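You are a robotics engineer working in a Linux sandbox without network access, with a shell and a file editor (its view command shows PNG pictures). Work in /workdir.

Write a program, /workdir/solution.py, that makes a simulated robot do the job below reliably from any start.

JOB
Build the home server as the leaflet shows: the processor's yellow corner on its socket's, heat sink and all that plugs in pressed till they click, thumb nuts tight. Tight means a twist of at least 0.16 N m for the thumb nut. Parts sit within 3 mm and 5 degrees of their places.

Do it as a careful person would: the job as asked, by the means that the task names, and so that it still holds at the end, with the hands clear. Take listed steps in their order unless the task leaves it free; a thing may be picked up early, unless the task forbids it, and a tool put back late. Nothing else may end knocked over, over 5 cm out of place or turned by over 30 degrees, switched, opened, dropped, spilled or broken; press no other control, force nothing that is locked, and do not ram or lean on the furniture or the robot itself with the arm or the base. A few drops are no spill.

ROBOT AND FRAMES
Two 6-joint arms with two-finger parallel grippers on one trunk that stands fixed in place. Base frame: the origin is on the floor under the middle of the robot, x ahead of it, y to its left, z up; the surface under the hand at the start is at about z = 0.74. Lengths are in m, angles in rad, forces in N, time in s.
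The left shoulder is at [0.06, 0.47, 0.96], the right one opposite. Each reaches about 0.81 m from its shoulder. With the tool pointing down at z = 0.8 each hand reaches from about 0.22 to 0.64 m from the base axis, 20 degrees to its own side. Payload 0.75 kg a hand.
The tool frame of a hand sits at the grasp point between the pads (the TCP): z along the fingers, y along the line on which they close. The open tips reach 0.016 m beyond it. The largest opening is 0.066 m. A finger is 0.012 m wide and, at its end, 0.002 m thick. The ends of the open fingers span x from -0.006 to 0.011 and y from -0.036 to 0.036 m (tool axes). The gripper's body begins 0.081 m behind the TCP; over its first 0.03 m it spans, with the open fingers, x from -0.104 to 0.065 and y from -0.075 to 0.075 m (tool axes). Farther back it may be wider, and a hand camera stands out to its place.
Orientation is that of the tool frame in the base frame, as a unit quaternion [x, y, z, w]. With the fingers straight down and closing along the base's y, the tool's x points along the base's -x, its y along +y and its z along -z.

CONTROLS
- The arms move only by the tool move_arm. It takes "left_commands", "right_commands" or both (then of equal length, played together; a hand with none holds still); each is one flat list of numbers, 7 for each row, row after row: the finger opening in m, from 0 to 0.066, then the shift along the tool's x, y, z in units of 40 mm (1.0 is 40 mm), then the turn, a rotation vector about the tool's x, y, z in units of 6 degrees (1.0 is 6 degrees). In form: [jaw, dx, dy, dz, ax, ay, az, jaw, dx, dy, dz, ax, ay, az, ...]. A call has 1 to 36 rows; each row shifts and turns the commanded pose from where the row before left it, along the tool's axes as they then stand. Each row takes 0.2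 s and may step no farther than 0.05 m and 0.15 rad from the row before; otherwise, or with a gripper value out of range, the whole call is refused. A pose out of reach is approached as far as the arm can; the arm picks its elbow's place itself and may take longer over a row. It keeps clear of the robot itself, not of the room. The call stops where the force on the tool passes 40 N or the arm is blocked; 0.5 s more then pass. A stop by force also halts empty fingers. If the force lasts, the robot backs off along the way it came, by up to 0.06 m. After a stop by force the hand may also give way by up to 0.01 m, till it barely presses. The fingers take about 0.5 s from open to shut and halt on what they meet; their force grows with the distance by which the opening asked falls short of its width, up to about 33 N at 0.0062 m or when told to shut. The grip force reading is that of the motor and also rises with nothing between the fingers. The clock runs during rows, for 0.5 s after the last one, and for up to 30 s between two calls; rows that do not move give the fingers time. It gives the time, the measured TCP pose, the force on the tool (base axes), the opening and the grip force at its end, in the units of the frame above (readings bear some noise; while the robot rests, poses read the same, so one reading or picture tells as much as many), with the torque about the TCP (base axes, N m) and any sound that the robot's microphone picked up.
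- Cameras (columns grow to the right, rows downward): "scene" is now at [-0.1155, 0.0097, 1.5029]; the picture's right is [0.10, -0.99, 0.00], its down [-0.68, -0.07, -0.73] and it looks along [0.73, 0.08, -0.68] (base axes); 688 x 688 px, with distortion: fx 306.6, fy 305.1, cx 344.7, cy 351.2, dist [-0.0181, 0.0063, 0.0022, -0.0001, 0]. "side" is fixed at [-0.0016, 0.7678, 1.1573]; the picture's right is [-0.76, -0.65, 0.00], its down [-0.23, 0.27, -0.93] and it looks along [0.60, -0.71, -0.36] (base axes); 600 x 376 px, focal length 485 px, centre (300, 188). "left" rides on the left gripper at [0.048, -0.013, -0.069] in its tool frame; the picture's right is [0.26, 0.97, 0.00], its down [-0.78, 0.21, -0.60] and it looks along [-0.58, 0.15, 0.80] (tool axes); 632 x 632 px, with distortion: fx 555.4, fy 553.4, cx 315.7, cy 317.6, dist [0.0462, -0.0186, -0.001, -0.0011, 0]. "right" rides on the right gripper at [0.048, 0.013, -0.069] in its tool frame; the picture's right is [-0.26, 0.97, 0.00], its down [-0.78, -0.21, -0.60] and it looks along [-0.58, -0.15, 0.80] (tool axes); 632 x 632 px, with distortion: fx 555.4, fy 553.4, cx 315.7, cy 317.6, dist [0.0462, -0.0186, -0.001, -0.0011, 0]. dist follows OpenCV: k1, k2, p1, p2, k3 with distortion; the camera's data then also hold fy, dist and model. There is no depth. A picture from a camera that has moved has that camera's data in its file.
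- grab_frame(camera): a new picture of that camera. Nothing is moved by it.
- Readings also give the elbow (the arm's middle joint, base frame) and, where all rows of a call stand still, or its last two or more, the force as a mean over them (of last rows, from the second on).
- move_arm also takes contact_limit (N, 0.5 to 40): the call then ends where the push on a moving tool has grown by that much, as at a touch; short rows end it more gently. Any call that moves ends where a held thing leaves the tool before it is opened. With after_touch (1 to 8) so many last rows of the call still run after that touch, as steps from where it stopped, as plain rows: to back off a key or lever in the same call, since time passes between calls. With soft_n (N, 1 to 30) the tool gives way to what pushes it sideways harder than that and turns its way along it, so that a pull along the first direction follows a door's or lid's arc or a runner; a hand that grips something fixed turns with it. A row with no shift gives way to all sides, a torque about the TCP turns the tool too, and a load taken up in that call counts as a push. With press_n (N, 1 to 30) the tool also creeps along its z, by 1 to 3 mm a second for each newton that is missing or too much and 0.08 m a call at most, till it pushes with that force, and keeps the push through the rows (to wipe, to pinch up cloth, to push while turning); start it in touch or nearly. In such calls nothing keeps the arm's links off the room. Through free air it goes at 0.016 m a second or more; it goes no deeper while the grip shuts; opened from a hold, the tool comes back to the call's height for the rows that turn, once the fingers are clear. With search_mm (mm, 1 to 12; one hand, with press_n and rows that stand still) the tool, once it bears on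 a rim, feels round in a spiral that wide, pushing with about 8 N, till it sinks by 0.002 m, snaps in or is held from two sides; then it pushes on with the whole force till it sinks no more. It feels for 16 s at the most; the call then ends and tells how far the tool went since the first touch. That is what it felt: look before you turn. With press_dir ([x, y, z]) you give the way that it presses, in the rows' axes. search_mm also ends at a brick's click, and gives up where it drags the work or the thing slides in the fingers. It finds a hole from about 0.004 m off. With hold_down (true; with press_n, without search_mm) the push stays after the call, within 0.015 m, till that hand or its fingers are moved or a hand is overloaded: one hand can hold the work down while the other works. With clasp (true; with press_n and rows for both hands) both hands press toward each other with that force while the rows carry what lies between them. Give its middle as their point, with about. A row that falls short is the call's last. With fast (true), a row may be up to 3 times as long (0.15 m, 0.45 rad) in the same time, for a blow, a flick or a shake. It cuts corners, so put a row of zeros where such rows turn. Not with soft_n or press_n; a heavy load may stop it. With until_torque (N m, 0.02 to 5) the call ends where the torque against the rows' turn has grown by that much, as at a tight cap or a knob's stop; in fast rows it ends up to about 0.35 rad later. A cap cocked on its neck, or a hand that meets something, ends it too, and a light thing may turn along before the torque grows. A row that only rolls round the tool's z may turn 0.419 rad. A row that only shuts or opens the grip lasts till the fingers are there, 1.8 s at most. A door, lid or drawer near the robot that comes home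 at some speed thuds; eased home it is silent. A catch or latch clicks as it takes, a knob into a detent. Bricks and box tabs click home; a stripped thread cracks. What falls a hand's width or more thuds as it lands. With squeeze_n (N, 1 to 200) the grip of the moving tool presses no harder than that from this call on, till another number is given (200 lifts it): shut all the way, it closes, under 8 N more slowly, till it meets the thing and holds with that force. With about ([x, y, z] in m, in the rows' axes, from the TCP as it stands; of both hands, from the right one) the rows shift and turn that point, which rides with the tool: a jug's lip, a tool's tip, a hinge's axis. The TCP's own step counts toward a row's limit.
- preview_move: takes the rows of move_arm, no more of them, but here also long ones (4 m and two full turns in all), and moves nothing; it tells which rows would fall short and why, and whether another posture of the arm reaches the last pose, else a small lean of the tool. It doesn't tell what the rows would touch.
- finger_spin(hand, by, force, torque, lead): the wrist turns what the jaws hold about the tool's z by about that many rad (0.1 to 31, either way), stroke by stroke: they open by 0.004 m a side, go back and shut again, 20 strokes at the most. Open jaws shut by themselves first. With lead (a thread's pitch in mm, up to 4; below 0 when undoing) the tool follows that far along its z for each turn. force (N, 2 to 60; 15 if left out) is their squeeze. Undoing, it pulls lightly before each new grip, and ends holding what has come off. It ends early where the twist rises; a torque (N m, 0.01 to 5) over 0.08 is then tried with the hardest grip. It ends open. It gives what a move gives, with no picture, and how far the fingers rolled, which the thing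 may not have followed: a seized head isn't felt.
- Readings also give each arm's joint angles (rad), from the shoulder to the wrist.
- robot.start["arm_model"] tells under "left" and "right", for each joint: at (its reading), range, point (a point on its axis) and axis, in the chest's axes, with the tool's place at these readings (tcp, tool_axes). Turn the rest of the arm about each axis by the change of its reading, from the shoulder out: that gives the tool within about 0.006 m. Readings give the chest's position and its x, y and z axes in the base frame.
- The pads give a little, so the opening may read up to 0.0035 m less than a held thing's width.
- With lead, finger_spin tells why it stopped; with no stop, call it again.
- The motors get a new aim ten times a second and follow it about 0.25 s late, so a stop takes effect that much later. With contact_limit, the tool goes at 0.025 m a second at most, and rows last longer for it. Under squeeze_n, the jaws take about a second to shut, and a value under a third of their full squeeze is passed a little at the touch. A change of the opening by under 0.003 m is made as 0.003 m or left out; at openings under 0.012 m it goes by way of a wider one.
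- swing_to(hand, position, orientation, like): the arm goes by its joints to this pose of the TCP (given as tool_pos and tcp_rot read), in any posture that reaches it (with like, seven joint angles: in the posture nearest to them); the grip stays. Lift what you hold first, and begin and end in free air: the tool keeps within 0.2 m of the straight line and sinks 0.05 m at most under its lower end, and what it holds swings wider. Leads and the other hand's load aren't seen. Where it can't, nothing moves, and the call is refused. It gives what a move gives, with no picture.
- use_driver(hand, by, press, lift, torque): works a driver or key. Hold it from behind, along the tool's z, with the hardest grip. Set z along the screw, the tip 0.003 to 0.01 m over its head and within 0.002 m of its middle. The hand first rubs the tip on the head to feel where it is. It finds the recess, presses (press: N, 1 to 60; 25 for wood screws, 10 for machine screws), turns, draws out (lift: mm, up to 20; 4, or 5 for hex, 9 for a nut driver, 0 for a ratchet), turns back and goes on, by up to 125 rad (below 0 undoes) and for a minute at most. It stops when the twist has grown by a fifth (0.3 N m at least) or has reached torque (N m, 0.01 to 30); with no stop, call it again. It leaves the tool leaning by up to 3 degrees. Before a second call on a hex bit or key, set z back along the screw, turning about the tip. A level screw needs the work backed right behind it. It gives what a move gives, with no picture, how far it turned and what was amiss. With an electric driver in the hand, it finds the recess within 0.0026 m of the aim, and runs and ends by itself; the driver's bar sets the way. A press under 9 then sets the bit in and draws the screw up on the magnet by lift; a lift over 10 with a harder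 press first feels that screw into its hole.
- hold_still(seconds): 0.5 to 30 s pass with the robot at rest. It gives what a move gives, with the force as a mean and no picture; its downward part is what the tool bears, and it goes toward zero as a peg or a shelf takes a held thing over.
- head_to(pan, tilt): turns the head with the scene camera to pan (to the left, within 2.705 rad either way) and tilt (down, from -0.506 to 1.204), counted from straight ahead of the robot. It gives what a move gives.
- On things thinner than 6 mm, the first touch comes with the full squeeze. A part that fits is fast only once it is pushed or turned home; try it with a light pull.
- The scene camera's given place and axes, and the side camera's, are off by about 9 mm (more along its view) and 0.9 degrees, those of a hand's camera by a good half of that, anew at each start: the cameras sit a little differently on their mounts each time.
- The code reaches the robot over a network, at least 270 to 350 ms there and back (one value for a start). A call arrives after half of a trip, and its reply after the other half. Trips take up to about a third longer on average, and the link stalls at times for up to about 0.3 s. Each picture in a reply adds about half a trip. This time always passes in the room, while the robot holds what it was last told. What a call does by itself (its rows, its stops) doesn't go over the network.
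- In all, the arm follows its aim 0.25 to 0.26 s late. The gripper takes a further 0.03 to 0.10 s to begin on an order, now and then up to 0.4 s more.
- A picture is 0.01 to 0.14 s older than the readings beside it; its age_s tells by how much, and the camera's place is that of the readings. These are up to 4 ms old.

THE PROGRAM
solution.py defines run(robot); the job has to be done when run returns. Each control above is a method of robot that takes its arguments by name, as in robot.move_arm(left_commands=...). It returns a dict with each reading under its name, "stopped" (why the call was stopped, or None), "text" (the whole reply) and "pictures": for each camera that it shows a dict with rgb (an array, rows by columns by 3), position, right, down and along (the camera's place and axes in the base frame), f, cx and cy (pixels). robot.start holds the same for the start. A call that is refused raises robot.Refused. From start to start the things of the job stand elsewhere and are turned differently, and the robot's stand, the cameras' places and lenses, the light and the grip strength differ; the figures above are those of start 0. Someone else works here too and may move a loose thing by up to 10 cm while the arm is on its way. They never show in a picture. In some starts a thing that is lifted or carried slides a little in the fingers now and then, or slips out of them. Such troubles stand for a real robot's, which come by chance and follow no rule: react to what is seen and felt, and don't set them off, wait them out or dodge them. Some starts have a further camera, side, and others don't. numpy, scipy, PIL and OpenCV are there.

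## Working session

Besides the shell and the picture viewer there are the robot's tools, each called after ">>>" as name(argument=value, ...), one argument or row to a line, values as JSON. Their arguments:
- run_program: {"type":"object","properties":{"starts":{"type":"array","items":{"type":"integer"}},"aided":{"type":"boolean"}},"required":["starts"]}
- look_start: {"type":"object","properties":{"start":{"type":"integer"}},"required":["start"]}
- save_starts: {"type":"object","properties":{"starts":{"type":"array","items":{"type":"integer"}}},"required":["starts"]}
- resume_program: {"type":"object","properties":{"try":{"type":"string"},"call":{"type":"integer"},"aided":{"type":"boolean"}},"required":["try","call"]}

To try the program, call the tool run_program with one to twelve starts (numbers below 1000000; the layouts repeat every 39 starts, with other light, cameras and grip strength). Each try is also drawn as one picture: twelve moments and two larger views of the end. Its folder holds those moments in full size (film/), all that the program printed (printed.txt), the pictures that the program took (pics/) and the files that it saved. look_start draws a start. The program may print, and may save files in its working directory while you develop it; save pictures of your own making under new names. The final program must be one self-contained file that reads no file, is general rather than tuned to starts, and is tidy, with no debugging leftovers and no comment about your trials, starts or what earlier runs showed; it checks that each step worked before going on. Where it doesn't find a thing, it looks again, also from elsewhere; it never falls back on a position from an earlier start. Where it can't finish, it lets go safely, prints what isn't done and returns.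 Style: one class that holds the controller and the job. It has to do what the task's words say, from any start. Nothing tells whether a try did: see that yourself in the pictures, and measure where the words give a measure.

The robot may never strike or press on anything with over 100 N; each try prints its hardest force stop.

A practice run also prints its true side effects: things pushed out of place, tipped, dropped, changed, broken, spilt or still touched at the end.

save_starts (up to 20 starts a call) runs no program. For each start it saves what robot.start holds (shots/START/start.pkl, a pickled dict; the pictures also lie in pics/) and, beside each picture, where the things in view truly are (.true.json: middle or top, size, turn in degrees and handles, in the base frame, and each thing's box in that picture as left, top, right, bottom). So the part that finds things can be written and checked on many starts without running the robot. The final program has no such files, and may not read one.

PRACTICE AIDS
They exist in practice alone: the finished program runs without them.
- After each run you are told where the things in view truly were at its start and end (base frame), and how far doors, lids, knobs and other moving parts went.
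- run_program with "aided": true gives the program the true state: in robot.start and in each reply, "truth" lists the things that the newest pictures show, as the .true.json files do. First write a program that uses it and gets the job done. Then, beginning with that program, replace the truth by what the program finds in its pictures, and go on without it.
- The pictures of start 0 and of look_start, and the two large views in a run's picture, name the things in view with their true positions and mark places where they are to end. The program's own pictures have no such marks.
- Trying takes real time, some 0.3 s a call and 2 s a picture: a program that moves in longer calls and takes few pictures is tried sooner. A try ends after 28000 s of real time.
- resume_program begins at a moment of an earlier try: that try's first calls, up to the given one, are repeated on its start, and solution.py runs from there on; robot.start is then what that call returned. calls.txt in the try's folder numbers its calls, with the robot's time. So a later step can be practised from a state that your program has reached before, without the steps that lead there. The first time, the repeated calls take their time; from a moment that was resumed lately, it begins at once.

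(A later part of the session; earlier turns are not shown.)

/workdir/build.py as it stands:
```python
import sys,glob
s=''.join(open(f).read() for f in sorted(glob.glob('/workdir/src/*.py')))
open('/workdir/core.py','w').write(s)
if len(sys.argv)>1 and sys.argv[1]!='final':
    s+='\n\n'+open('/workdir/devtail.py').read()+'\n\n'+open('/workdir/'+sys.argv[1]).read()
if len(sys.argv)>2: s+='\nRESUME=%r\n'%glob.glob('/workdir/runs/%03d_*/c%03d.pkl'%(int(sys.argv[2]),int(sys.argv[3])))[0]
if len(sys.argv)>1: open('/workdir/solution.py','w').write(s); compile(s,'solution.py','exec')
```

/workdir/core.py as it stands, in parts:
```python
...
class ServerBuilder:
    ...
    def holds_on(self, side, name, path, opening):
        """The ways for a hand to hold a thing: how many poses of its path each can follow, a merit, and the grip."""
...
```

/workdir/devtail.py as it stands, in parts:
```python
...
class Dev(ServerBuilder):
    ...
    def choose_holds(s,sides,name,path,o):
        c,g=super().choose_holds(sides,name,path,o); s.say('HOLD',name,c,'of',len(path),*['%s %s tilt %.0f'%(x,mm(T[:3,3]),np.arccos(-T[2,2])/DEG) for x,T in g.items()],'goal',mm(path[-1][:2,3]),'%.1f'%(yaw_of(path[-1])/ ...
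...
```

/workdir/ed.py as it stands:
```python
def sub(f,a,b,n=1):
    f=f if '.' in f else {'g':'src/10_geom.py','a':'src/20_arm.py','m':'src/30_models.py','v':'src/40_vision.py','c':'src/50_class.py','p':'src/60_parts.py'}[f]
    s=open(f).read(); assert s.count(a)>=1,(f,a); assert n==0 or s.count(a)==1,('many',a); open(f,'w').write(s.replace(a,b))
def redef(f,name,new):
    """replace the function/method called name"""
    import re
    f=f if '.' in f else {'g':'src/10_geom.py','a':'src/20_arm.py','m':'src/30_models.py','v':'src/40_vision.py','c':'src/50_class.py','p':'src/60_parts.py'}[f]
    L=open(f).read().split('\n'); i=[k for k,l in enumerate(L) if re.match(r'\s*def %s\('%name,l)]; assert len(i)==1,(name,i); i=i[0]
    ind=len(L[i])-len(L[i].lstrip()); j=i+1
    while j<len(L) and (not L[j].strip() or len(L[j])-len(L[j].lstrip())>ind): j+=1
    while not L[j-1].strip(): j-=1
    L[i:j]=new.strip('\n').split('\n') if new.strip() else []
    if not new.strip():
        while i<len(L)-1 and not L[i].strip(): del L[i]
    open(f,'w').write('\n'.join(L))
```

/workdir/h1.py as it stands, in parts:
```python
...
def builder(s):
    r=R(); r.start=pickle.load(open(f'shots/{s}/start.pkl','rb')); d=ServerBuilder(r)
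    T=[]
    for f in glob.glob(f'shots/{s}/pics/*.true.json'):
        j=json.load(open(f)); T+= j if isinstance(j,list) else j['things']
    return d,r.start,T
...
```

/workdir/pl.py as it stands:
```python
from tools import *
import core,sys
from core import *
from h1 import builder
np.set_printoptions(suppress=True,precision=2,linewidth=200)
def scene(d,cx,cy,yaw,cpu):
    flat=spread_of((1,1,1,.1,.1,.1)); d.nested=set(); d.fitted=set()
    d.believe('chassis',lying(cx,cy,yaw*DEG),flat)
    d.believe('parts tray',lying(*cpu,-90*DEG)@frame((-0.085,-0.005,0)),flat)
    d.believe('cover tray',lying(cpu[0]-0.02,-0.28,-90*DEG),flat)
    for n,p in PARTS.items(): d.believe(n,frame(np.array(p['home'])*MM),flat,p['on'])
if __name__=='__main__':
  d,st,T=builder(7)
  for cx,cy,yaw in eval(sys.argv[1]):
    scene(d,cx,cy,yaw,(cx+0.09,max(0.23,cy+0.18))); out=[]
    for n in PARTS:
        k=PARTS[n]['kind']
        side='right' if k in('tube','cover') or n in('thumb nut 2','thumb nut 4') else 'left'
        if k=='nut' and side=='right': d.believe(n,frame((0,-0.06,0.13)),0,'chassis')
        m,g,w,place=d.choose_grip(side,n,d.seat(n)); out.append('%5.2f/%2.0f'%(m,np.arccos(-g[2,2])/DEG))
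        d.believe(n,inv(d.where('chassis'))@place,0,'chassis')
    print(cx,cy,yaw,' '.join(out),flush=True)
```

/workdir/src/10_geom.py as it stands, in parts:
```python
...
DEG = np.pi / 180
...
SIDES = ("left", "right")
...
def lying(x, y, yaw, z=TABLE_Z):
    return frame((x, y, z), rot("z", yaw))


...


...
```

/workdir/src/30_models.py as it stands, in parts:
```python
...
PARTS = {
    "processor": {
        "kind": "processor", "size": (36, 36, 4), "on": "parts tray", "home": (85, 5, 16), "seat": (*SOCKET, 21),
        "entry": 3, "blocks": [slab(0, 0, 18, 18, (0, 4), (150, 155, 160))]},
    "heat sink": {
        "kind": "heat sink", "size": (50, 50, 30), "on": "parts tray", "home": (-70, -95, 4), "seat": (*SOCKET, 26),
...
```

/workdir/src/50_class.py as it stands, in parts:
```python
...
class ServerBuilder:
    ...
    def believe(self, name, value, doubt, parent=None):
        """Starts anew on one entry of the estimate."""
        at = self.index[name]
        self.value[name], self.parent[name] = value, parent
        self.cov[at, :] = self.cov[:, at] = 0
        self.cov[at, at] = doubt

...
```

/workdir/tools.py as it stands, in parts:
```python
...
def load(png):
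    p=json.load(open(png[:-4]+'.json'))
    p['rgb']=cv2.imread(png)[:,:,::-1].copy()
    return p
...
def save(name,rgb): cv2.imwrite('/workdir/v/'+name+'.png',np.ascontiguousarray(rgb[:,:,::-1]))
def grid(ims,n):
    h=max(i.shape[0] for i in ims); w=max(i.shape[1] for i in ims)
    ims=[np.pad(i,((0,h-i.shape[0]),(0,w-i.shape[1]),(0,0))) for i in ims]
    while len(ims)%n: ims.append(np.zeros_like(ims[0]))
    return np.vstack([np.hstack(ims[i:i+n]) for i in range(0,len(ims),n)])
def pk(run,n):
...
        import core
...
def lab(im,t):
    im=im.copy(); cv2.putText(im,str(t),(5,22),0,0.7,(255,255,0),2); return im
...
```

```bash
        self.roll(side, NUT_OPENING, 0.5)
        self.see(self.look(other(side)), "chassis", [spread_of((1.5, 1.5, 0, 0, 0, 0.5))], 0.33)
        self.centre_on(side, name)
        idle = self.roll(side, NUT_OPENING, 0.3, 0.08)[f"{side}_moment"][2]
        return self.roll(side, 0, -0.02, 0.08)[f"{side}_moment"][2] - idle

    def screw_down(self, side, name):
        """Turns a nut down its post, stroke by stroke, till it is tight."""
        for stroke in range(13):
            self.roll(side, NUT_OPENING, 2.8)
            self.centre_on(side, name)
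            stopped = self.roll(side, 0, -2.8, 0.41 if stroke < 4 else 0.17, until_torque=0.2)["stopped"]
            if self.gap[side] < 0.018:
                raise Trouble(f"the {name} is not on its post")
            if stopped and self.twist_of(side, name) >= TIGHT:
                self.set_jaw(side, NUT_OPENING)
                self.believe(name, self.bound[name][1], spread_of((0.4, 0.4, 2, 0.5, 0.5, 1)), "chassis")
                return
        raise Trouble(f"the {name} does not get tight")

    def pass_over(self, name):
        """Lays a nut on the front of the cover, where the right hand can take it."""
        if not self.held["left"]:
            self.park("right")
            across = np.clip(self.where("chassis")[1, 3] / MM, -55, 55)
            self.fetch("left", name, "chassis", spot((across, -68, 130)))
        self.set_down("left", name)

    # ------------------------------------------------------------ the job

    def fit(self, name):
        """Takes a part from wherever it is to its seat and makes it fast."""
        side, kind = hand_for(name), kind_of(name)
        if kind == "nut" and side == "right" and self.parent[name] not in ("chassis", side):
            self.pass_over(name)
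        if kind in REACH:
            self.park(other(side))
        else:
            self.watch(other(side), name)
        if not self.held[side]:
            self.fetch(side, name, "chassis", spot(PARTS[name]["seat"]))
        self.heard = ""
        if not self.entered(name):
            self.carry_over(side, name)
            self.enter(side, name)
        elif kind in REACH:
            self.watch(other(side), name)
        fast = True
        if kind == "tube":
            self.run_down(side, name)
        elif kind == "cover":
            self.push(side, name, 3, by=self.rise_of(name))
            self.push(side, name, 6)
        elif kind == "nut":
            self.push(side, name, 3, 1.5)
        elif kind != "processor":
            fast = self.press_home(side, name)
        self.let_go(side, name)
        if kind == "nut":
            self.screw_down(side, name)
        self.lift(side, 0.035)
        seated = self.sits(other(side), name)
        if not fast:
            raise Trouble(f"the {name} has not clicked")
        if not (seated or "snap" in self.heard or self.sits(side, name)):
            raise Trouble(f"the {name} does not sit in its place")
        self.believe(name, spot(PARTS[name]["seat"]), spread_of((0.4, 0.4, 0.2, 0.2, 0.2, 0.4)), "chassis")
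        self.fitted.add(name)
        self.nested.update({name} - {"clear cover"})

    def withdraw(self, side):
        """Takes a hand up and away from whatever it touches; a part that it has lost is expected back in its tray."""
        self.relax(side)
        name = self.held[side]
        if name:
            try:
                self.check_hold(side)
            except Trouble:
                self.held[side] = None
                self.believe(name, spot(PARTS[name]["home"]), spread_of((2, 2, 0.5, 1, 1, 2)), PARTS[name]["on"])
        if self.held[side] and self.entered(name):
            self.let_go(side, name)
        if not self.held[side] and self.jaw[side] == 0:
            self.set_jaw(side, self.gap[side] + 0.012)
        if self.where(side)[2, 3] < TABLE_Z + 0.22:
            if self.held[side]:
                self.lift(side, 0.05)
            else:
                self.back_off(side)

    def regroup(self, name):
        """Gets the hands free after a mishap and finds the chassis and a part anew."""
        for side in SIDES:
            self.withdraw(side)
        for side in SIDES:
            self.park(side)
        self.locate(self.look("scene"), "chassis", 0.3)
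        self.find("right" if self.held["left"] else "left", "chassis")
        self.sought = {"chassis"}
        if name and name not in self.held.values():
            side = hand_for(name) if self.parent[name] == "chassis" else SIDES[TRAYS.index(self.parent[name])]
            self.park(other(side))
            self.find(side, name)
            self.sought.add(name)

    def persist(self, step, name=None):
        """Does a step of the job; after a mishap it looks again and takes the step up from there."""
        self.sought = set()
        for attempt in range(5):
            try:
                if attempt:
                    self.regroup(name)
                return step()
            except Trouble as trouble:
                print(f"Trouble: {trouble}")
        raise Trouble(f"the {name} could not be fitted" if name else "the trays could not be put back")

    def install(self, names):
        if not any(self.held.values()):
            self.stage(names)
        self.fit(names[0])

    def give_up(self):
        """Lays down whatever the hands hold and takes them clear."""
        for side in SIDES:
            try:
                self.withdraw(side)
                name = self.held[side]
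                if name:
                    self.bound[name] = PARTS[name]["on"], spot(PARTS[name]["home"])
                    self.set_down(side, name)
                self.park(side)
            except (Trouble, self.robot.Refused) as trouble:
                print(f"The {side} hand could not be cleared: {trouble}")

    def build(self):
        names = list(PARTS)
        try:
            self.survey()
            while names:
                self.persist(lambda: self.install(names), names[0])
                names.pop(0)
            self.persist(self.tidy_up)
            for side in SIDES:
                self.park(side)
            print("The server is built.")
        except (Trouble, self.robot.Refused) as trouble:
            self.give_up()
            print(f"Stopped: {trouble}. Not done: {', '.join(names) or 'tidying up'}.")


def run(robot):
    ServerBuilder(robot).build()
E
cat > edit2.py <<'E'
from ed import *
sub('c','''OPEN = 0.066
''','''OPEN, NUT_OPENING = 0.066, 0.034
PINCH = np.array([0.003, 0, 0.008])
TIGHT = 0.22
REACH = {"tube": 0.738, "cover": 0.66, "nut": 0.572}
PLAINLY = {"cover": 0.55, "tube": 0.4, "nut": 0.4, "heat sink": 0.4, "processor": 0.4}
''')
sub('c','self.nested, self.fitted = set(), set()','self.nested, self.fitted, self.sought = set(), set(), set()')
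sub('g','''def wrap(''','''def spot(place):
    """An unturned pose from a place in mm."""
    return frame(np.array(place) * MM)


def wrap(''')
sub('m','''def kind_of(''','''def inner_rim(tray, sign):
    """How far (y) a tray reaches towards the middle from the left (sign 1) or the right (sign -1)."""
    return sign * (sign * carry(tray, [(s * 0.13, t * 0.15, 0) for s in SIGNS for t in SIGNS])[:, 1]).min()


def kind_of(''')
E
python3 edit2.py
cat > devtail.py <<'E'
import pickle, time, sys, traceback
sys.path.insert(0,'/workdir')
np.set_printoptions(suppress=True,precision=1,linewidth=200)
def mm(v): return np.array2string(np.asarray(v)/UNITS[:len(v)],precision=1,floatmode='fixed').replace('\n','')
LOG=open('dev.txt','w',buffering=1)
_print=print
def print(*a,**k):
    _print(*a,file=LOG)
    if k.get('loud',True): _print(*a)
class Spy:
    def __init__(s,r): s.r=r; s.start=r.start; s.Refused=r.Refused; s.n=0; s.truth=r.start.get('truth'); s.log=[]; s.t=0
    def __getattr__(s,k):
        f=getattr(s.r,k)
        def g(**a):
            s.n+=1; r=f(**a)
            if r.get('truth'): s.truth=r['truth']
            if 't' in r: s.t=r['t']
            s.last={x:y for x,y in r.items() if x not in('pictures','truth')}
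            s.log.append((k,a,s.last))
            if r.get('stopped'): print('   !call',s.n,k,r['stopped'][:130],loud='torque' not in r['stopped'])
            if r.get('heard'): print('   !heard',s.n,str(r['heard'])[:100],loud='snap' not in str(r['heard']))
            return r
        return g
class Dev(ServerBuilder):
    keep=True
    def __init__(s,robot):
        s.np=0; s.t0=time.time(); s.pic=None
        if 'RESUME' in globals():
            s.robot=Spy(robot); st,n,s.robot.start=pickle.load(open(RESUME,'rb')); s.__dict__.update(st); s.robot.n=n; s.cache={}; s.note(robot.start)
        else: super().__init__(Spy(robot))
    def mark(s,tag=''):
        pickle.dump((s.state(),s.robot.n,{k:v for k,v in s.robot.start.items() if k!='pictures'}),open('c%03d.pkl'%s.robot.n,'wb')); s.say('MARK',tag)
    def say(s,*a,loud=False): print('[%d t%.0f r%.0f]'%(s.robot.n,s.robot.t,time.time()-s.t0),*a,loud=loud)
    def state(s): return {k:v for k,v in s.__dict__.items() if k not in('robot','cache','pic','t0','stand_')}
    def look(s,camera):
        pic=super().look(camera); s.np+=1; pic['n']=s.np
        pic['show']=(255*(pic['rgb']/255.)**0.65).astype(np.uint8)
        if s.keep:
            st=s.state(); st['cov']=st['cov'].astype(np.float32); st.pop('stand')
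            pickle.dump(({**{k:v for k,v in pic.items() if k not in('show','rgb','hidden')},'jpg':cv2.imencode('.jpg',pic['rgb'],[1,97])[1],'hid':cv2.imencode('.png',pic['hidden'])[1] if 'hidden' in pic else None},st,s.robot.truth),open('p%03d.pkl'%s.np,'wb'))
        cv2.imwrite('o%03d.jpg'%s.np,pic['show'][:,:,::-1],[1,80])
        return pic
    def match(s,pic,name,extra=0.0):
        f=super().match(pic,name,extra)
        s.say(' pic',pic['n'],pic['camera'][:5],name,'share %.2f count %d'%(f['share'],f['count']),'move',mm(f['move']))
        return f
    def accept(s,f):
        super().accept(f); pic=s.pic
        if 'edges' in f:
            for (u,v),h in zip(pixels(pic,carry(f['pose'],f['edges']['points'])),f['hit']): cv2.circle(pic['show'],(int(u*16),int(v*16)),12,(0,255,255) if h>0.4 else (255,0,0),-1,cv2.LINE_AA,4)
            cv2.imwrite('o%03d.jpg'%pic['n'],pic['show'][:,:,::-1],[1,80])
    def see(s,pic,*a,**k): s.pic=pic; return super().see(pic,*a,**k)
    def hunt(s,pic,name,*a,**k):
        s.pic=pic; old=s.where(name) if name in s.value else None; r=super().hunt(pic,name,*a,**k)
        s.say('HUNT',pic['n'],name,r,mm(apart(s.where(name),old)) if r and old is not None else '',loud=bool(r and old is not None and norm(apart(s.where(name),old)[:2])>0.012)); return r
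    def settle(s,side,goal,*a,**k):
        n=s.robot.n; e=apart(goal,s.where(side)); r=super().settle(side,goal,*a,**k)
        s.say(' settle',s.robot.n-n,mm(e),'->',mm(apart(goal,s.where(side))))
        return r
    def bear(s,side,pose,point,force,**k):
        r=super().bear(side,pose,point,force,**k); force=force[0]
        s.say(' bear',np.asarray(force),'F',np.array(r.get(side+'_mean force')),s.rel(s.held[side]) if s.held[side] else mm(apart(s.where(side),pose)),'gap %.1f'%(s.gap[side]*1e3))
        return r
    def route(s,*a):
        r=super().route(*a)
        if r[0]>0.2: s.say(' TRAVEL risk %.2f'%r[0])
        return r
    def strain(s,side,point,force):
        if point is PINCH: s.say('  haul',side,'pull',force[:2],'F',s.force[side],'gap %.1f'%(s.gap[side]*1e3),'at',mm(carry(s.where(side),PINCH)))
        return super().strain(side,point,force)
    def choose_holds(s,sides,name,path,o):
        c,g=super().choose_holds(sides,name,path,o); s.say('HOLD',name,c,'of',len(path),*['%s %s tilt %.0f'%(x,mm(T[:3,3]),np.arccos(-T[2,2])/DEG) for x,T in g.items()],'goal',mm(path[-1][:2,3]),'%.1f'%(yaw_of(path[-1])/DEG)); return c,g
    def choose_grip(s,side,name,place):
        r=super().choose_grip(side,name,place); s.say('GRIP',side,name,'merit %.2f'%r[0],mm(r[1][:3,3]),'tilt %.0f'%(np.arccos(-r[1][2,2])/DEG)); return r
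    def shove(s,name,*goal):
        s.mark('shove '+name); super().shove(name,*goal); s.pos(name)
    def install(s,names):
        s.mark('install '+names[0]); super().install(names); s.tr(names[0])
    def tidy_up(s): s.mark('tidy'); super().tidy_up()
    def regroup(s,name): s.say('REGROUP',name,loud=True); s.mark('regroup'); super().regroup(name)
    def survey(s):
        if not s.home: super().survey()
        s.say('edge %.3f'%s.table_edge); s.pos('chassis','parts tray','cover tray','clear cover'); s.calib()
    def sits(s,camera,name):
        r=super().sits(camera,name); s.say('SITS',name,r,s.rel(name)); return r
    def screw_down(s,side,name): s.mark('screw '+name); super().screw_down(side,name)
    def roll(s,side,opening,angle,*a,**k):
        r=super().roll(side,opening,angle,*a,**k)
        s.say(' roll jaw %.0f to %.2f q6 %.3f Mz %.2f gap %.1f'%(opening*1e3,angle,s.angles[side][5],r[side+'_moment'][2],s.gap[side]*1e3),'stop' if r['stopped'] else ''); return r
    def twist_of(s,side,name):
        r=super().twist_of(side,name); s.say('TWIST %.2f'%r,name); return r
    def pos(s,*names):
        for n in names: T=s.where(n); s.say('POS',n,mm(T[:3,3]),'yaw %.1f tilt %.1f'%(yaw_of(T)/DEG,np.arccos(min(T[2,2],1))/DEG))
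    def calib(s):
        for side in SIDES:
            sd=np.sqrt(np.diag(s.cov)); s.say(side,'joints',s.value[side+' joints']/DEG,'sd',np.round(sd[s.index[side+' joints']]/DEG,2).tolist(),'eye',mm(s.value[side+' camera'][:3,3]))
    def rel(s,name): return mm(untwist(inv(s.goal_of(name))@s.where(name)))
    def tr(s,name):
        T=s.robot.truth or []; ch=[t for t in T if t['name']=='server chassis']
        for t in T:
            if t['name'] in name and ch: s.say('   truth',t['name'],t['yaw'],t['tilt'],'in chassis',mm(carry(inv(lying(*ch[0]['centre'][:2],ch[0]['yaw']*DEG)),t['centre'])))
    def end(s): pickle.dump(s.robot.log,open('log.pkl','wb')); s.say('end',loud=True)
def run(robot):
    d=Dev(robot)
    try: experiment(d)
    except Exception: print(traceback.format_exc())
    d.end()
E
cat > e10.py <<'E'
def experiment(d): d.build()
E
cat > edit3.py <<'E'
from ed import *
sub('src/70_job.py','''        names = list(PARTS)
''','''        names = [name for name in PARTS if name not in self.fitted]
''')
redef('tools.py','pk','''
def pk(run,n):
    pic,st,T=pickle.load(open(glob.glob(f'/workdir/runs/{run:03d}_*/p{n:03d}.pkl')[0],'rb'))
    if 'jpg' in pic:
        import core
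        pic['rgb']=cv2.imdecode(pic['jpg'],1); st['cov']=st['cov'].astype(float); st['stand']=core.skin(core.STAND,15)
        if pic['hid'] is not None: pic['hidden']=cv2.imdecode(pic['hid'],0)
    return pic,st,T
''')
E
python3 edit3.py
cat > pr.sh <<'E'
#!/bin/bash
# pr.sh RUN [from-pattern] [exclude-pattern]
d=$(ls -d /workdir/runs/$(printf %03d $1)_*); f=$d/dev.txt; [ -f $f ] || f=$d/printed.txt
sed -n "/${2:-.}/,\$p" $f | grep -Ev "${3:-zzzz}" | sed 's/ sd \[[^]]*\]//; s/  */ /g; s/\[ /[/g' | cut -c1-170
E
python3 build.py e10.py && python3 -c "import core" && awk 'length>120{print FILENAME": "FNR}' src/*.py; df -h /workdir | tail -1; du -sh runs
```

```text
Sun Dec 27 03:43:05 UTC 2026
/dev/vda        252G  2.9G   79G   4% /
1.2G	runs
```

```bash
cd /workdir && cat > t7.py <<'E'
from pl import *
import time
d,st,T=builder(7)
for cx,cy,gy,done in ((0.365,0.02,-0.12,20),(0.45,0.055,-0.12,20),(0.45,-0.055,0.055,19),(0.45,0.085,-0.055,11),(0.40,0.045,0.008,11)):
    scene(d,cx,cy,-90,(cx+0.09,0.26)); d.believe('cover tray',lying(cx+0.07,-0.4,-90*DEG),0)
    for n in list(PARTS)[:done]: d.believe(n,spot(PARTS[n]['seat']),0,'chassis')
    path=[lying(cx,y,-90*DEG) for y in np.linspace(cy,gy,9)]
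    t=time.time()
    for side in SIDES:
        H=d.holds_on(side,'chassis',path,0.032); H.sort(key=lambda h:(-h[0],-h[1]))
        print(cx,cy,gy,done,side,len(H),[(h[0],round(h[1],2),(h[2][:3,3]*1e3).round().tolist(),round(np.arccos(-h[2][2,2])/DEG)) for h in H[:2]])
    try: print('  ->',d.choose_holds(SIDES,'chassis',path,0.032)[0],time.time()-t)
    except Trouble as e: print(e)
E
python3 t7.py | sed 's/np.float64//g'
```

```text
0.365 0.02 -0.12 20 left 9 [(9, (1.79), [-102.0, 82.0, 62.0], 40), (9, (1.74), [-102.0, 82.0, 62.0], 40)]
0.365 0.02 -0.12 20 right 8 [(9, (2.13), [102.0, 82.0, 62.0], 40), (9, (2.11), [102.0, 82.0, 62.0], 40)]
  -> 9 9.55626916885376
0.45 0.055 -0.12 20 left 14 [(9, (1.69), [-104.0, -81.0, 56.0], 55), (9, (1.43), [-102.0, -84.0, 56.0], 55)]
0.45 0.055 -0.12 20 right 10 [(9, (1.83), [104.0, -81.0, 56.0], 55), (9, (1.77), [104.0, 82.0, 56.0], 55)]
  -> 9 6.578623533248901
0.45 -0.055 0.055 19 left 10 [(9, (1.77), [-104.0, 82.0, 56.0], 55), (9, (1.69), [-104.0, -81.0, 56.0], 55)]
0.45 -0.055 0.055 19 right 14 [(9, (1.84), [104.0, -81.0, 56.0], 55), (9, (1.76), [104.0, 82.0, 56.0], 55)]
  -> 9 6.555002927780151
0.45 0.085 -0.055 11 left 108 [(9, (2.28), [-102.0, 82.0, 62.0], 40), (9, (2.25), [-100.0, 83.0, 68.0], 25)]
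0.45 0.085 -0.055 11 right 44 [(9, (2.42), [102.0, -82.0, 62.0], 40), (9, (2.26), [102.0, -82.0, 62.0], 40)]
  -> 9 5.193009853363037
0.4 0.045 0.008 11 left 105 [(9, (2.43), [-102.0, 82.0, 62.0], 40), (9, (2.42), [-102.0, 82.0, 62.0], 40)]
0.4 0.045 0.008 11 right 60 [(9, (2.43), [102.0, 82.0, 62.0], 40), (9, (2.42), [102.0, 82.0, 62.0], 40)]
  -> 9 6.660541296005249
```

>>> run_program(
  starts=[35,21],
  aided=true,
)

```text
start 35: the program ran to its end; ended at 1144 s after 528 calls; force stops 0; side effects: none; picture: runs/028_start35/film.png
truly, at the start (base frame, m): server chassis middle [0.404, -0.019, 0.81], turned -89.0 degrees; processor middle [0.4, 0.17, 0.758], turned -90.0 degrees; spacer tube middle [0.505, -0.212, 0.803], turned -90.0 degrees; spacer tube middle [0.505, -0.272, 0.803], turned -90.0 degrees; spacer tube middle [0.505, -0.332, 0.803], turned -90.0 degrees; spacer tube middle [0.506, -0.392, 0.803], turned -90.0 degrees; clear cover middle [0.357, -0.302, 0.771], turned -90.0 degrees; heat sink middle [0.3, 0.325, 0.759], turned -90.0 degrees; memory module middle [0.4, 0.35, 0.762], turned -90.0 degrees; memory module middle [0.4, 0.31, 0.762], turned -90.0 degrees; boot stick middle [0.495, 0.17, 0.765], turned -90.0 degrees; network card middle [0.4, 0.27, 0.775], turned -90.0 degrees; controller card middle [0.4, 0.23, 0.777], turned -90.0 degrees; red drive middle [0.495, 0.27, 0.797], turned -90.0 degrees; yellow drive middle [0.495, 0.35, 0.797], turned -90.0 degrees; blue drive middle [0.495, 0.23, 0.797], turned -90.0 degrees
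truly, at the end (base frame, m): server chassis middle [0.364, 0.014, 0.81], turned -90.0 degrees; processor middle [0.324, 0.066, 0.763], turned -90.0 degrees; spacer tube middle [0.446, 0.117, 0.807], turned 18.0 degrees; spacer tube middle [0.505, -0.272, 0.803], turned -90.0 degrees; spacer tube middle [0.301, 0.104, 0.794], turned 118.0 degrees; spacer tube middle [0.506, -0.392, 0.803], turned -90.0 degrees; clear cover middle [0.357, -0.302, 0.771], turned -90.0 degrees; heat sink middle [0.324, 0.066, 0.781], turned -89.0 degrees; memory module middle [0.324, 0.006, 0.775], turned -90.0 degrees; memory module middle [0.325, -0.021, 0.774], turned -90.0 degrees; boot stick middle [0.404, 0.091, 0.777], turned -90.0 degrees; network card middle [0.324, -0.05, 0.787], turned -90.0 degrees; controller card middle [0.405, -0.057, 0.79], turned -89.0 degrees; red drive middle [0.405, 0.06, 0.81], turned -90.0 degrees; yellow drive middle [0.405, 0.032, 0.81], turned -90.0 degrees; blue drive middle [0.405, 0.004, 0.811], turned -90.0 degrees
   !heard 353 pop
Trouble: the near left spacer tube does not sit in its place
[462 t971 r593] REGROUP near left spacer tube
Trouble: the near left spacer tube is not to be found
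[477 t1012 r613] REGROUP near left spacer tube
Trouble: the near left spacer tube is not to be found
[491 t1049 r634] REGROUP near left spacer tube
Trouble: the fingers missed the near left spacer tube
[510 t1098 r657] REGROUP near left spacer tube
Trouble: the near left spacer tube is not to be found
Stopped: the near left spacer tube could not be fitted. Not done: near left spacer tube, far right spacer tube, near right spacer tube, clear cover, far right thumb nut, near right thumb nut, near left thumb nut, far left thumb nut.
[528 t1144 r680] end

start 21: the program ran to its end; ended at 1647 s after 783 calls; force stops 5, the hardest at 51 N; side effects: server cover is still touched; picture: runs/028_start21/film.png
truly, at the start (base frame, m): server chassis middle [0.542, 0.078, 0.81], turned -93.0 degrees; processor middle [0.55, 0.28, 0.758], turned -84.0 degrees; spacer tube middle [0.651, -0.114, 0.803], turned -92.0 degrees; spacer tube middle [0.649, -0.174, 0.803], turned -92.0 degrees; spacer tube middle [0.646, -0.234, 0.803], turned -92.0 degrees; spacer tube middle [0.644, -0.294, 0.803], turned -92.0 degrees; clear cover middle [0.5, -0.198, 0.771], turned -92.0 degrees; heat sink middle [0.434, 0.424, 0.759], turned -84.0 degrees; memory module middle [0.53, 0.459, 0.762], turned -84.0 degrees; memory module middle [0.535, 0.42, 0.762], turned -84.0 degrees; boot stick middle [0.644, 0.291, 0.765], turned -84.0 degrees; network card middle [0.539, 0.38, 0.775], turned -84.0 degrees; controller card middle [0.543, 0.34, 0.777], turned -84.0 degrees; red drive middle [0.634, 0.39, 0.797], turned -84.0 degrees; yellow drive middle [0.625, 0.47, 0.797], turned -84.0 degrees; blue drive middle [0.638, 0.35, 0.797], turned -84.0 degrees
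truly, at the end (base frame, m): server chassis middle [0.474, -0.027, 0.81], turned -92.0 degrees; processor middle [0.436, 0.027, 0.763], turned -93.0 degrees; spacer tube middle [0.56, 0.072, 0.807], turned -17.0 degrees; spacer tube middle [0.551, -0.132, 0.807], turned -112.0 degrees; spacer tube middle [0.396, 0.079, 0.807], turned -51.0 degrees; spacer tube middle [0.388, -0.126, 0.807], turned -19.0 degrees; clear cover middle [0.475, -0.028, 0.879], turned -92.0 degrees; heat sink middle [0.436, 0.027, 0.781], turned -92.0 degrees; memory module middle [0.433, -0.033, 0.775], turned -92.0 degrees; memory module middle [0.432, -0.06, 0.775], turned -92.0 degrees; boot stick middle [0.518, 0.047, 0.777], turned -93.0 degrees; network card middle [0.431, -0.089, 0.787], turned -92.0 degrees; controller card middle [0.511, -0.101, 0.789], turned -93.0 degrees; red drive middle [0.517, 0.016, 0.81], turned -92.0 degrees; yellow drive middle [0.516, -0.012, 0.81], turned -93.0 degrees; blue drive middle [0.514, -0.04, 0.81], turned -92.0 degrees
Trouble: the far right thumb nut does not get tight
[711 t1435 r852] REGROUP far right thumb nut
   !call 746 move_arm stopped in row 4 (right hand): the held thing left the tool; the commanded pose is now the measured one
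Trouble: the far right thumb nut is not on its post
[746 t1534 r926] REGROUP far right thumb nut
   !call 761 move_arm stopped in row 36 (right hand): the force on the tool passed its limit at 40 N (the readings are from after the stop); the command
   !call 762 move_arm stopped in row 8 (right hand): the force on the tool passed its limit at 40 N (the readings are from after the stop); the commande
Trouble: the right hand cannot reach that far
[764 t1593 r971] REGROUP far right thumb nut
[769 t1599 r984] HUNT 147 chassis True [23.9 22.6  0.0  0.0 -0.0 -2.3]
   !call 775 move_arm stopped in row 7 (right hand): the force on the tool passed its limit at 47 N (the readings are from after the stop); the commande
Trouble: the right hand was stopped on its way
[775 t1634 r1010] REGROUP far right thumb nut
   !call 779 move_arm stopped in row 5 (right hand): the force on the tool passed its limit at 47 N (the readings are from after the stop); the commande
Trouble: the right hand was stopped on its way
   !call 783 move_arm stopped in row 4 (right hand): the force on the tool passed its limit at 51 N (the readings are from after the stop); the commande
The right hand could not be cleared: the right hand was stopped on its way
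Stopped: the far right thumb nut could not be fitted. Not done: far right thumb nut, near right thumb nut, near left thumb nut, far left thumb nut.
[783 t1647 r1019] end
```

```bash
cd /workdir && cat > pr.sh <<'E'
#!/bin/bash
# pr.sh RUN START [from-pattern] [exclude-pattern]
d=/workdir/runs/$(printf %03d $1)_start$2; f=$d/dev.txt; [ -f $f ] || f=$d/printed.txt
sed -n "/${3:-.}/,\$p" $f | grep -Ev "${4:-zzzz}" | sed 's/ sd \[[^]]*\]//; s/  */ /g; s/\[ /[/g; s/ t[0-9]* r[0-9]*\]/]/; s/ share//; s/ count / /' | cut -c1-150
E
python3 - <<'E'
from ed import *
sub('tools.py',"def pk(run,n):","def rd(run): return glob.glob('/workdir/runs/%03d_start%s'%(run if isinstance(run,tuple) else (run,'*')))[0]\ndef ov(run,ns,k=0.7,per=3,name='a'): save(name,cv2.resize(grid([lab(cv2.imread(rd(run)+'/o%03d.jpg'%n)[:,:,::-1],n) for n in ns],per),None,fx=k,fy=k,interpolation=cv2.INTER_AREA))\ndef pk(run,n):")
sub('tools.py',"glob.glob(f'/workdir/runs/{run:03d}_*/p{n:03d}.pkl')[0]","rd(run)+f'/p{n:03d}.pkl'")
sub('build.py',"'/workdir/runs/%03d_*/c%03d.pkl'%(int(sys.argv[2]),int(sys.argv[3]))","'/workdir/runs/%03d_start%s/c%03d.pkl'%(int(sys.argv[2]),sys.argv[3],int(sys.argv[4]))")
E
./pr.sh 28 35 'install yellow' 'settle' | head -135
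```

```text
[355] MARK install yellow drive
[355] GRIP left yellow drive merit 0.91 [0.0 3.0 99.0] tilt 0
[357] pic 87 left parts tray 0.70 92 move [-0.3 -0.4 -0.7 -0.1 0.1 -0.2]
[357] pic 87 left yellow drive 0.68 61 move [0.2 0.1 0.0 0.0 -0.0 -0.2]
[367] pic 88 right chassis 0.70 264 move [-0.1 0.1 0.3 0.0 -0.0 0.0]
[369] pic 89 left chassis 0.74 234 move [-0.1 0.6 0.3 -0.0 -0.0 -0.0]
[370] pic 90 right chassis 0.70 253 move [-0.1 -0.0 0.3 0.0 -0.0 0.0]
[370] pic 90 right yellow drive 0.86 136 move [0.3 -0.6 -4.8 0.3 0.1 0.4]
[370] pic 90 right yellow drive 0.85 137 move [0.4 -0.6 -5.1 0.3 0.1 -0.2]
[372] pic 91 left chassis 0.74 222 move [0.0 -0.2 -0.2 -0.0 0.0 -0.0]
[373] pic 92 right chassis 0.70 252 move [-0.1 -0.1 0.2 0.0 -0.0 0.0]
[373] pic 92 right yellow drive 0.84 134 move [-0.0 -0.2 -0.6 -0.0 0.1 0.0]
[373] pic 92 right yellow drive 0.84 134 move [-0.7 -0.2 -0.7 -0.1 0.4 0.1]
[374] bear [0. 0. 0.] F [-1.7 0.4 2.9] [1.3 0.5 29.1 0.4 0.3 0.2] gap 6.0
[375] bear [-0. -0. -4.] F [0.4 -1.4 2.9] [0.7 -1.4 22.5 -0.5 0.2 0.3] gap 6.0
[376] bear [-0. -0. -3.] F [0.1 -1.2 3.1] [0.4 -1.2 5.4 -0.4 0.1 0.2] gap 6.0
[377] bear [-0. -0. -10.] F [-4.5 4.7 10.9] [0.3 -1.2 2.1 -0.4 0.2 -0.0] gap 6.0
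 !heard 378 snap
[378] bear [-0. -0. -18.] F [0.1 -1.2 21.4] [0.8 -0.9 1.1 -0.3 0.0 -0.0] gap 6.0
[382] pic 93 right chassis 0.69 251 move [-0.1 -0.0 0.2 0.0 -0.0 0.0]
[382] pic 93 right yellow drive 0.89 150 move [-0.9 -0.9 -0.8 -0.4 0.7 -0.2]
[382] SITS yellow drive True [-0.9 -0.8 0.5 -0.4 0.7 -0.2]
[382] truth yellow drive -90.0 0 in chassis [-18.0 41.0 70.0]
[382] MARK install red drive
[382] GRIP left red drive merit 0.91 [0.0 3.0 99.0] tilt 0
[384] pic 94 left parts tray 0.63 121 move [0.3 -0.4 0.1 0.1 0.1 0.3]
[384] pic 94 left red drive 0.56 64 move [0.0 0.2 -0.3 -0.2 -0.0 -0.4]
[384] pic 94 left red drive 0.54 61 move [-0.1 0.6 -0.2 0.0 0.0 -0.4]
[391] pic 95 right chassis 0.73 299 move [0.0 -0.0 0.4 0.0 -0.0 0.0]
[393] pic 96 left chassis 0.56 130 move [0.2 -0.1 0.2 -0.0 -0.0 0.1]
[394] pic 97 right chassis 0.72 293 move [-0.1 0.2 0.4 0.0 -0.0 -0.0]
[394] pic 97 right red drive 0.86 133 move [-0.2 -0.2 0.1 0.3 -0.0 -0.2]
[394] pic 97 right red drive 0.86 132 move [0.5 -0.2 0.2 0.3 -0.2 -0.1]
[396] pic 98 left chassis 0.53 131 move [0.1 0.1 -0.0 -0.0 -0.0 0.0]
[397] pic 99 right chassis 0.71 291 move [-0.1 0.2 0.4 0.0 -0.0 -0.0]
[397] pic 99 right red drive 0.83 122 move [-0.2 0.1 0.0 0.1 0.1 -0.1]
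[397] pic 99 right red drive 0.84 124 move [-0.9 0.2 0.0 0.2 0.4 -0.1]
[398] bear [0. 0. 0.] F [9.1 -10. -0.7] [1.5 1.4 30.6 1.1 -0.9 -0.2] gap 6.0
[399] bear [-0. -0. -4.] F [-9.4 11.5 -0.6] [-0.1 -0.5 23.6 0.2 0.1 -0.1] gap 6.0
[400] bear [-0. -0. -3.] F [-0.4 0.9 4.5] [0.7 0.4 10.4 0.1 0.4 -0.2] gap 6.0
[401] bear [-0. -0. -3.] F [-3.8 4.8 3.1] [1.2 0.6 3.8 0.1 0.5 -0.2] gap 6.0
[402] bear [-0. -0. -10.] F [-6.7 8.4 7.6] [0.3 0.2 1.4 -0.1 0.9 -0.3] gap 6.0
 !heard 403 snap
[403] bear [-0. -0. -18.] F [-2.8 2.2 19.5] [-0.1 -0.4 0.5 -0.4 0.8 -0.5] gap 6.0
[407] pic 100 right chassis 0.72 294 move [-0.1 0.2 0.4 0.0 -0.0 -0.0]
[407] pic 100 right red drive 0.93 160 move [-0.7 0.4 -1.2 0.1 -0.3 -0.8]
[407] SITS red drive True [-0.7 0.4 -0.4 0.1 -0.3 -0.8]
[407] truth red drive -90.0 0 in chassis [-46.0 41.0 70.0]
[407] MARK install far left spacer tube
[408] GRIP right far left spacer tube merit 1.34 [0.6 0.6 111.9] tilt 48
[410] pic 101 right cover tray 0.95 136 move [1.4 -1.2 0.6 -0.0 -0.2 -0.2]
[410] pic 101 right far left spacer tube 0.93 76 move [-0.3 -0.2 0.1 0.1 -0.0 0.0]
[418] pic 102 left chassis 0.61 252 move [-1.1 -0.6 -0.4 -0.1 0.1 -0.0]
[419] pic 103 right chassis 0.00 0 move [0.0 0.0 0.0 0.0 0.0 0.0]
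[420] pic 104 left chassis 0.62 264 move [-0.1 0.0 0.2 -0.0 0.0 0.0]
[420] pic 104 left far left spacer tube 0.97 62 move [1.1 -0.4 -0.4 -0.7 -0.0 0.4]
[420] pic 104 left far left spacer tube 0.97 62 move [1.2 -0.5 -0.6 -0.6 0.0 0.7]
[422] pic 105 right chassis 0.00 0 move [0.0 0.0 0.0 0.0 0.0 0.0]
[423] pic 106 left chassis 0.61 252 move [-0.5 -0.4 -0.5 -0.1 0.1 -0.0]
[423] pic 106 left far left spacer tube 0.96 60 move [-0.3 -0.1 -0.1 -0.1 0.1 0.0]
[423] pic 106 left far left spacer tube 0.96 60 move [-0.4 -0.0 0.1 -0.2 -0.0 0.6]
[425] bear [0. 0. 0.] F [11.4 16.1 0.7] [-0.9 -0.1 129.2 -0.2 0.1 -0.1] gap 13.1
[426] bear [-0. -0. -4.] F [10.4 15.2 1.2] [-3.7 -2.0 121.6 -0.7 0.6 -0.1] gap 13.0
[431] pic 107 left chassis 0.58 176 move [0.2 0.4 0.3 0.0 -0.0 0.0]
[431] pic 107 left far left spacer tube 0.94 69 move [0.2 0.1 0.1 -0.1 -0.3 -0.0]
[431] SITS far left spacer tube True [0.2 0.1 0.1 -0.1 -0.3 0.0]
[431] truth spacer tube 18.0 0 in chassis [-103.0 81.0 67.0]
[431] truth spacer tube -90.0 0 in chassis [286.0 141.0 63.0]
[431] truth spacer tube -90.0 0 in chassis [346.0 141.0 63.0]
[431] truth spacer tube -90.0 0 in chassis [406.0 142.0 63.0]
[431] MARK install near left spacer tube
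[432] GRIP right near left spacer tube merit 1.47 [2.7 -1.5 112.1] tilt 30
[435] pic 108 right cover tray 0.78 102 move [-0.1 -0.1 0.4 -0.3 0.0 -0.2]
[435] pic 108 right near left spacer tube 0.81 69 move [-0.1 0.1 0.1 -0.0 -0.0 -0.0]
[444] pic 109 left chassis 0.62 228 move [-0.6 -0.1 -0.4 -0.0 0.0 -0.0]
[445] pic 110 right chassis 0.00 0 move [0.0 0.0 0.0 0.0 0.0 0.0]
[446] pic 111 left chassis 0.58 223 move [-0.2 0.0 -0.1 0.0 0.0 0.0]
[446] pic 111 left near left spacer tube 0.79 46 move [-0.9 -0.3 0.6 0.0 0.4 0.1]
[446] pic 111 left near left spacer tube 0.77 45 move [-0.1 0.5 1.4 0.3 0.3 -0.1]
[449] pic 112 right chassis 0.00 0 move [0.0 0.0 0.0 0.0 0.0 0.0]
[450] pic 113 left chassis 0.61 222 move [-0.1 0.0 -0.1 -0.0 0.0 -0.0]
[450] pic 113 left near left spacer tube 0.69 39 move [0.0 0.0 -0.2 0.1 0.1 -0.0]
[450] pic 113 left near left spacer tube 0.69 38 move [-0.9 -0.4 2.5 0.0 0.7 -0.5]
[454] bear [0. 0. 0.] F [6. 14.5 2.3] [1.2 -1.1 132.5 -0.7 0.1 -0.1] gap 13.2
[455] bear [-0. -0. -4.] F [1.6 2.8 0. ] [-1.1 0.8 131.6 -0.3 0.5 -0.3] gap 13.2
[456] bear [2. 0. -4.] F [1.1 2.1 -0.3] [-5.1 0.8 128.1 0.2 0.8 -1.0] gap 13.2
[461] pic 114 left chassis 0.58 179 move [-0.2 0.0 -0.5 -0.0 0.0 -0.0]
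[461] pic 114 left near left spacer tube 0.31 29 move [-0.1 -0.8 1.9 -0.1 -0.5 0.0]
[461] pic 114 left near left spacer tube 0.32 35 move [3.1 -10.2 7.3 -2.5 3.9 3.1]
[461] SITS near left spacer tube False [0.0 0.0 0.0 0.0 0.0 0.0]
[462] pic 115 right chassis 0.45 3 move [1.8 -0.3 -1.0 0.1 -0.1 -0.0]
[462] pic 115 right near left spacer tube 0.14 3 move [1.0 0.6 1.0 0.7 2.8 -0.4]
[462] pic 115 right near left spacer tube 0.16 5 move [4.2 -2.9 -2.3 -5.9 10.7 4.4]
[462] SITS near left spacer tube False [0.0 0.0 0.0 0.0 0.0 0.0]
Trouble: the near left spacer tube does not sit in its place
[462] REGROUP near left spacer tube
[462] MARK regroup
[468] pic 116 scene chassis 0.60 415 move [1.1 -0.1 0.7 0.0 0.0 0.0]
[470] pic 117 left chassis 0.70 344 move [1.5 0.5 0.7 0.0 -0.1 -0.2]
[473] pic 118 right chassis 0.68 253 move [0.5 -0.3 -1.8 0.0 -0.1 0.2]
[473] pic 118 right near left spacer tube 0.17 16 move [1.0 0.8 -5.4 1.7 -2.0 1.4]
[473] pic 118 right near left spacer tube 0.23 26 move [-9.8 0.4 2.0 -0.8 0.9 4.5]
[473] pic 118 right near left spacer tube 0.24 28 move [4.8 -4.9 -8.2 -1.8 0.8 0.1]
[473] pic 118 right near left spacer tube 0.21 23 move [5.4 4.5 1.6 -0.6 0.5 2.7]
[473] HUNT 118 near left spacer tube False 
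[475] pic 119 right chassis 0.76 154 move [-0.5 -0.7 -0.2 0.0 -0.1 0.4]
[475] pic 119 right near left spacer tube 0.31 28 move [-0.1 4.1 -1.9 -0.1 0.4 -1.4]
[475] pic 119 right near left spacer tube 0.37 42 move [-2.9 4.4 -0.9 0.0 -0.8 -0.3]
[475] pic 119 right near left spacer tube 0.29 33 move [1.4 -2.6 -3.3 -0.2 1.1 -2.5]
[475] pic 119 right near left spacer tube 0.24 28 move [1.6 -1.4 -3.3 0.1 0.3 -0.4]
[475] pic 119 right near left spacer tube 0.24 27 move [-1.8 0.2 -1.1 -0.7 1.1 3.2]
[475] HUNT 119 near left spacer tube False 
[477] pic 120 right chassis 0.65 312 move [2.1 0.4 -0.2 -0.1 0.0 -0.5]
[477] pic 120 right near left spacer tube 0.36 39 move [4.1 -0.8 1.1 0.0 -0.2 0.6]
[477] pic 120 right near left spacer tube 0.12 7 move [-7.1 -12.4 -1.2 -0.1 1.6 0.7]
[477] pic 120 right near left spacer tube 0.28 33 move [1.6 -4.8 7.7 -0.1 -1.6 3.2]
[477] pic 120 right near left spacer tube 0.23 26 move [2.0 -4.4 4.7 0.0 -2.5 -1.6]
[477] pic 120 right near left spacer tube 0.31 37 move [1.8 -4.9 6.9 1.4 -0.4 -1.2]
[477] HUNT 120 near left spacer tube False 
Trouble: the near left spacer tube is not to be found
[477] REGROUP near left spacer tube
[477] MARK regroup
[482] pic 121 scene chassis 0.60 412 move [-1.4 -0.0 0.3 0.0 0.1 0.1]
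[484] pic 122 left chassis 0.70 367 move [-0.9 0.2 0.3 -0.0 -0.0 -0.1]
[487] pic 123 right chassis 0.67 249 move [0.1 0.2 -0.1 0.0 0.0 0.2]
[487] pic 123 right near left spacer tube 0.27 21 move [4.0 1.9 -2.2 -0.9 -0.8 0.9]
[487] pic 123 right near left spacer tube 0.20 14 move [3.0 -14.1 3.4 -2.5 0.7 2.8]
[487] pic 123 right near left spacer tube 0.18 22 move [1.0 2.0 -4.4 1.8 2.1 -0.7]
[487] pic 123 right near left spacer tube 0.18 17 move [3.6 5.4 1.3 -0.1 1.0 0.2]
[487] pic 123 right near left spacer tube 0.24 29 move [3.1 -0.8 -7.9 0.1 0.9 -3.1]
[487] pic 123 right near left spacer tube 0.39 2 move [-0.6 -0.3 -2.3 0.2 -0.3 2.1]
[487] HUNT 123 near left spacer tube False 
[489] pic 124 right chassis 0.77 157 move [-0.7 -0.9 0.1 -0.0 -0.0 0.3]
[489] pic 124 right near left spacer tube 0.25 22 move [-1.1 3.6 -2.8 -1.3 -0.1 1.5]
[489] pic 124 right near left spacer tube 0.39 46 move [-1.0 4.5 2.3 0.1 -2.8 0.1]
```

```bash
cd /workdir && ./pr.sh 28 35 'install blue' '^zz' | sed -n '1,32p' | cut -c1-140; ./pr.sh 28 35 'install near left sp' 'pic' | head -12; python3 - <<'E'
from tools import *
import pickle
L=pickle.load(open('runs/028_start35/log.pkl','rb')); print(L[352][2]['text'][:300]); print([ (k,L[k][2].get('heard')) for k in range(348,355)])
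ov((28,35),[104,106,111,113,112,114],0.75)
E
```

```text
[311] MARK install blue drive
[311] GRIP left blue drive merit 0.79 [0.0 2.3 99.3] tilt 8
[313] pic 76 left parts tray 0.59 119 move [-0.3 -0.2 0.2 -0.0 0.0 0.1]
[313] pic 76 left blue drive 0.49 63 move [0.2 0.1 -0.0 -0.0 -0.1 -0.4]
[313] pic 76 left blue drive 0.48 61 move [0.1 0.1 -0.0 -0.1 -0.0 -0.5]
[314] settle 1 [0.9 -1.2 -30.0 -0.1 0.4 -0.2] -> [1.6 -0.3 -0.8 -0.1 -0.0 -0.0]
[319] settle 4 [1.6 1.5 0.6 0.1 -0.1 0.1] -> [-0.0 -0.7 -0.5 -0.1 0.9 -0.1]
[323] pic 77 right chassis 0.73 258 move [-0.1 -0.0 0.3 0.0 -0.0 0.0]
[325] pic 78 left chassis 0.75 210 move [0.4 0.3 0.0 -0.0 -0.0 0.0]
[326] pic 79 right chassis 0.73 247 move [-0.2 -0.0 0.4 0.0 -0.0 0.0]
[326] pic 79 right blue drive 0.80 104 move [0.0 -1.4 -0.3 -0.3 -0.0 0.1]
[326] pic 79 right blue drive 0.80 106 move [0.2 -1.5 -0.3 -0.4 -0.2 0.1]
[327] settle 1 [2.2 -0.8 -6.9 -0.3 -0.6 0.1] -> [-0.1 0.5 -2.0 -0.2 -0.2 0.1]
[328] pic 80 left chassis 0.77 198 move [-0.2 -0.0 0.1 -0.0 0.0 -0.0]
[329] pic 81 right chassis 0.73 247 move [-0.2 0.0 0.4 0.0 -0.0 0.0]
[329] pic 81 right blue drive 0.79 97 move [-0.0 0.0 -0.1 0.1 -0.0 0.1]
[329] pic 81 right blue drive 0.80 98 move [0.0 0.1 -0.1 0.1 -0.1 0.2]
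[331] settle 2 [-0.3 0.7 -3.9 -0.2 -0.1 0.0] -> [-0.2 0.5 1.7 -0.4 -0.2 0.0]
[332] bear [0. 0. 0.] F [0.2 -0.8 3.1] [2.6 1.8 30.2 0.1 -0.1 0.0] gap 6.0
[333] bear [-0. -0. -4.] F [-6.4 8.4 4. ] [2.3 1.8 30.0 0.0 0.1 0.1] gap 6.0
[334] bear [2. 0. -4.] F [0.8 0. -2.5] [-2.1 3.3 29.8 0.1 0.0 0.7] gap 6.0
[337] pic 82 left chassis 0.78 180 move [-0.1 -0.0 -0.1 -0.0 -0.0 0.1]
[338] pic 83 right chassis 0.73 247 move [-0.2 0.0 0.4 0.0 -0.0 0.0]
[338] pic 83 right blue drive 0.81 92 move [-0.1 1.3 0.3 0.7 -0.1 -0.1]
[338] pic 83 right blue drive 0.82 94 move [-1.3 1.6 0.5 0.9 0.8 -0.5]
[339] settle 1 [-4.9 1.1 -15.3 0.8 1.1 -0.8] -> [-0.6 0.3 -1.9 -0.1 -0.4 -0.3]
[340] pic 84 left chassis 0.75 200 move [-0.1 0.0 -0.0 -0.0 0.0 0.0]
[341] pic 85 right chassis 0.73 246 move [-0.1 0.0 0.4 0.0 -0.0 0.0]
[341] pic 85 right blue drive 0.80 98 move [0.2 -0.4 -0.3 -0.2 -0.1 0.1]
[341] pic 85 right blue drive 0.78 95 move [0.1 -0.6 -0.4 -0.3 -0.2 0.2]
[345] settle 4 [-0.8 0.5 -3.6 0.0 -0.6 -0.3] -> [-2.2 2.0 -4.1 -0.5 -0.7 0.1]
[346] bear [0. 0. 0.] F [-6.2 8.9 0.3] [-1.0 -0.7 29.3 -1.1 1.0 -0.2] gap 6.0
[431] MARK install near left spacer tube
[432] GRIP right near left spacer tube merit 1.47 [2.7 -1.5 112.1] tilt 30
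[437] settle 2 [-10.7 -8.3 -24.8 -0.4 0.9 0.5] -> [0.5 0.7 -1.7 0.4 0.4 -0.0]
[438] settle 0 [-0.7 -0.5 -0.3 -0.2 0.4 -0.2] -> [-0.7 -0.5 -0.3 -0.2 0.4 -0.2]
[448] settle 2 [2.5 0.7 -11.4 0.7 0.2 -0.4] -> [1.4 0.4 0.3 0.4 0.5 -0.0]
[453] settle 3 [1.0 0.1 -1.8 0.5 0.5 0.0] -> [0.9 0.1 1.5 0.4 0.5 0.1]
[454] bear [0. 0. 0.] F [6. 14.5 2.3] [1.2 -1.1 132.5 -0.7 0.1 -0.1] gap 13.2
[455] bear [-0. -0. -4.] F [1.6 2.8 0. ] [-1.1 0.8 131.6 -0.3 0.5 -0.3] gap 13.2
[456] bear [2. 0. -4.] F [1.1 2.1 -0.3] [-5.1 0.8 128.1 0.2 0.8 -1.0] gap 13.2
[461] SITS near left spacer tube False [0.0 0.0 0.0 0.0 0.0 0.0]
[462] SITS near left spacer tube False [0.0 0.0 0.0 0.0 0.0 0.0]
Trouble: the near left spacer tube does not sit in its place
t: 736.1
left_tool_pos: [0.4091, 0.0095, 0.8573]
left_tcp_rot: [0.0, 0.998, -0.002, 0.057]
left_force: [0.9, -1.3, -0.2]
left_mean force: [0.1, -0.47, 0.16]
left_moment: [0.0, -0.12, 0.04]
left_finger_gap: 0.015
left_grip_force: 0.1
left_joint angles: [0.953, 0.873, 0.0, 0.871, -0.091, 1.328, 0.97]

[(348, None), (349, None), (350, 'snap'), (351, None), (352, 'pop'), (353, None), (354, None)]
```

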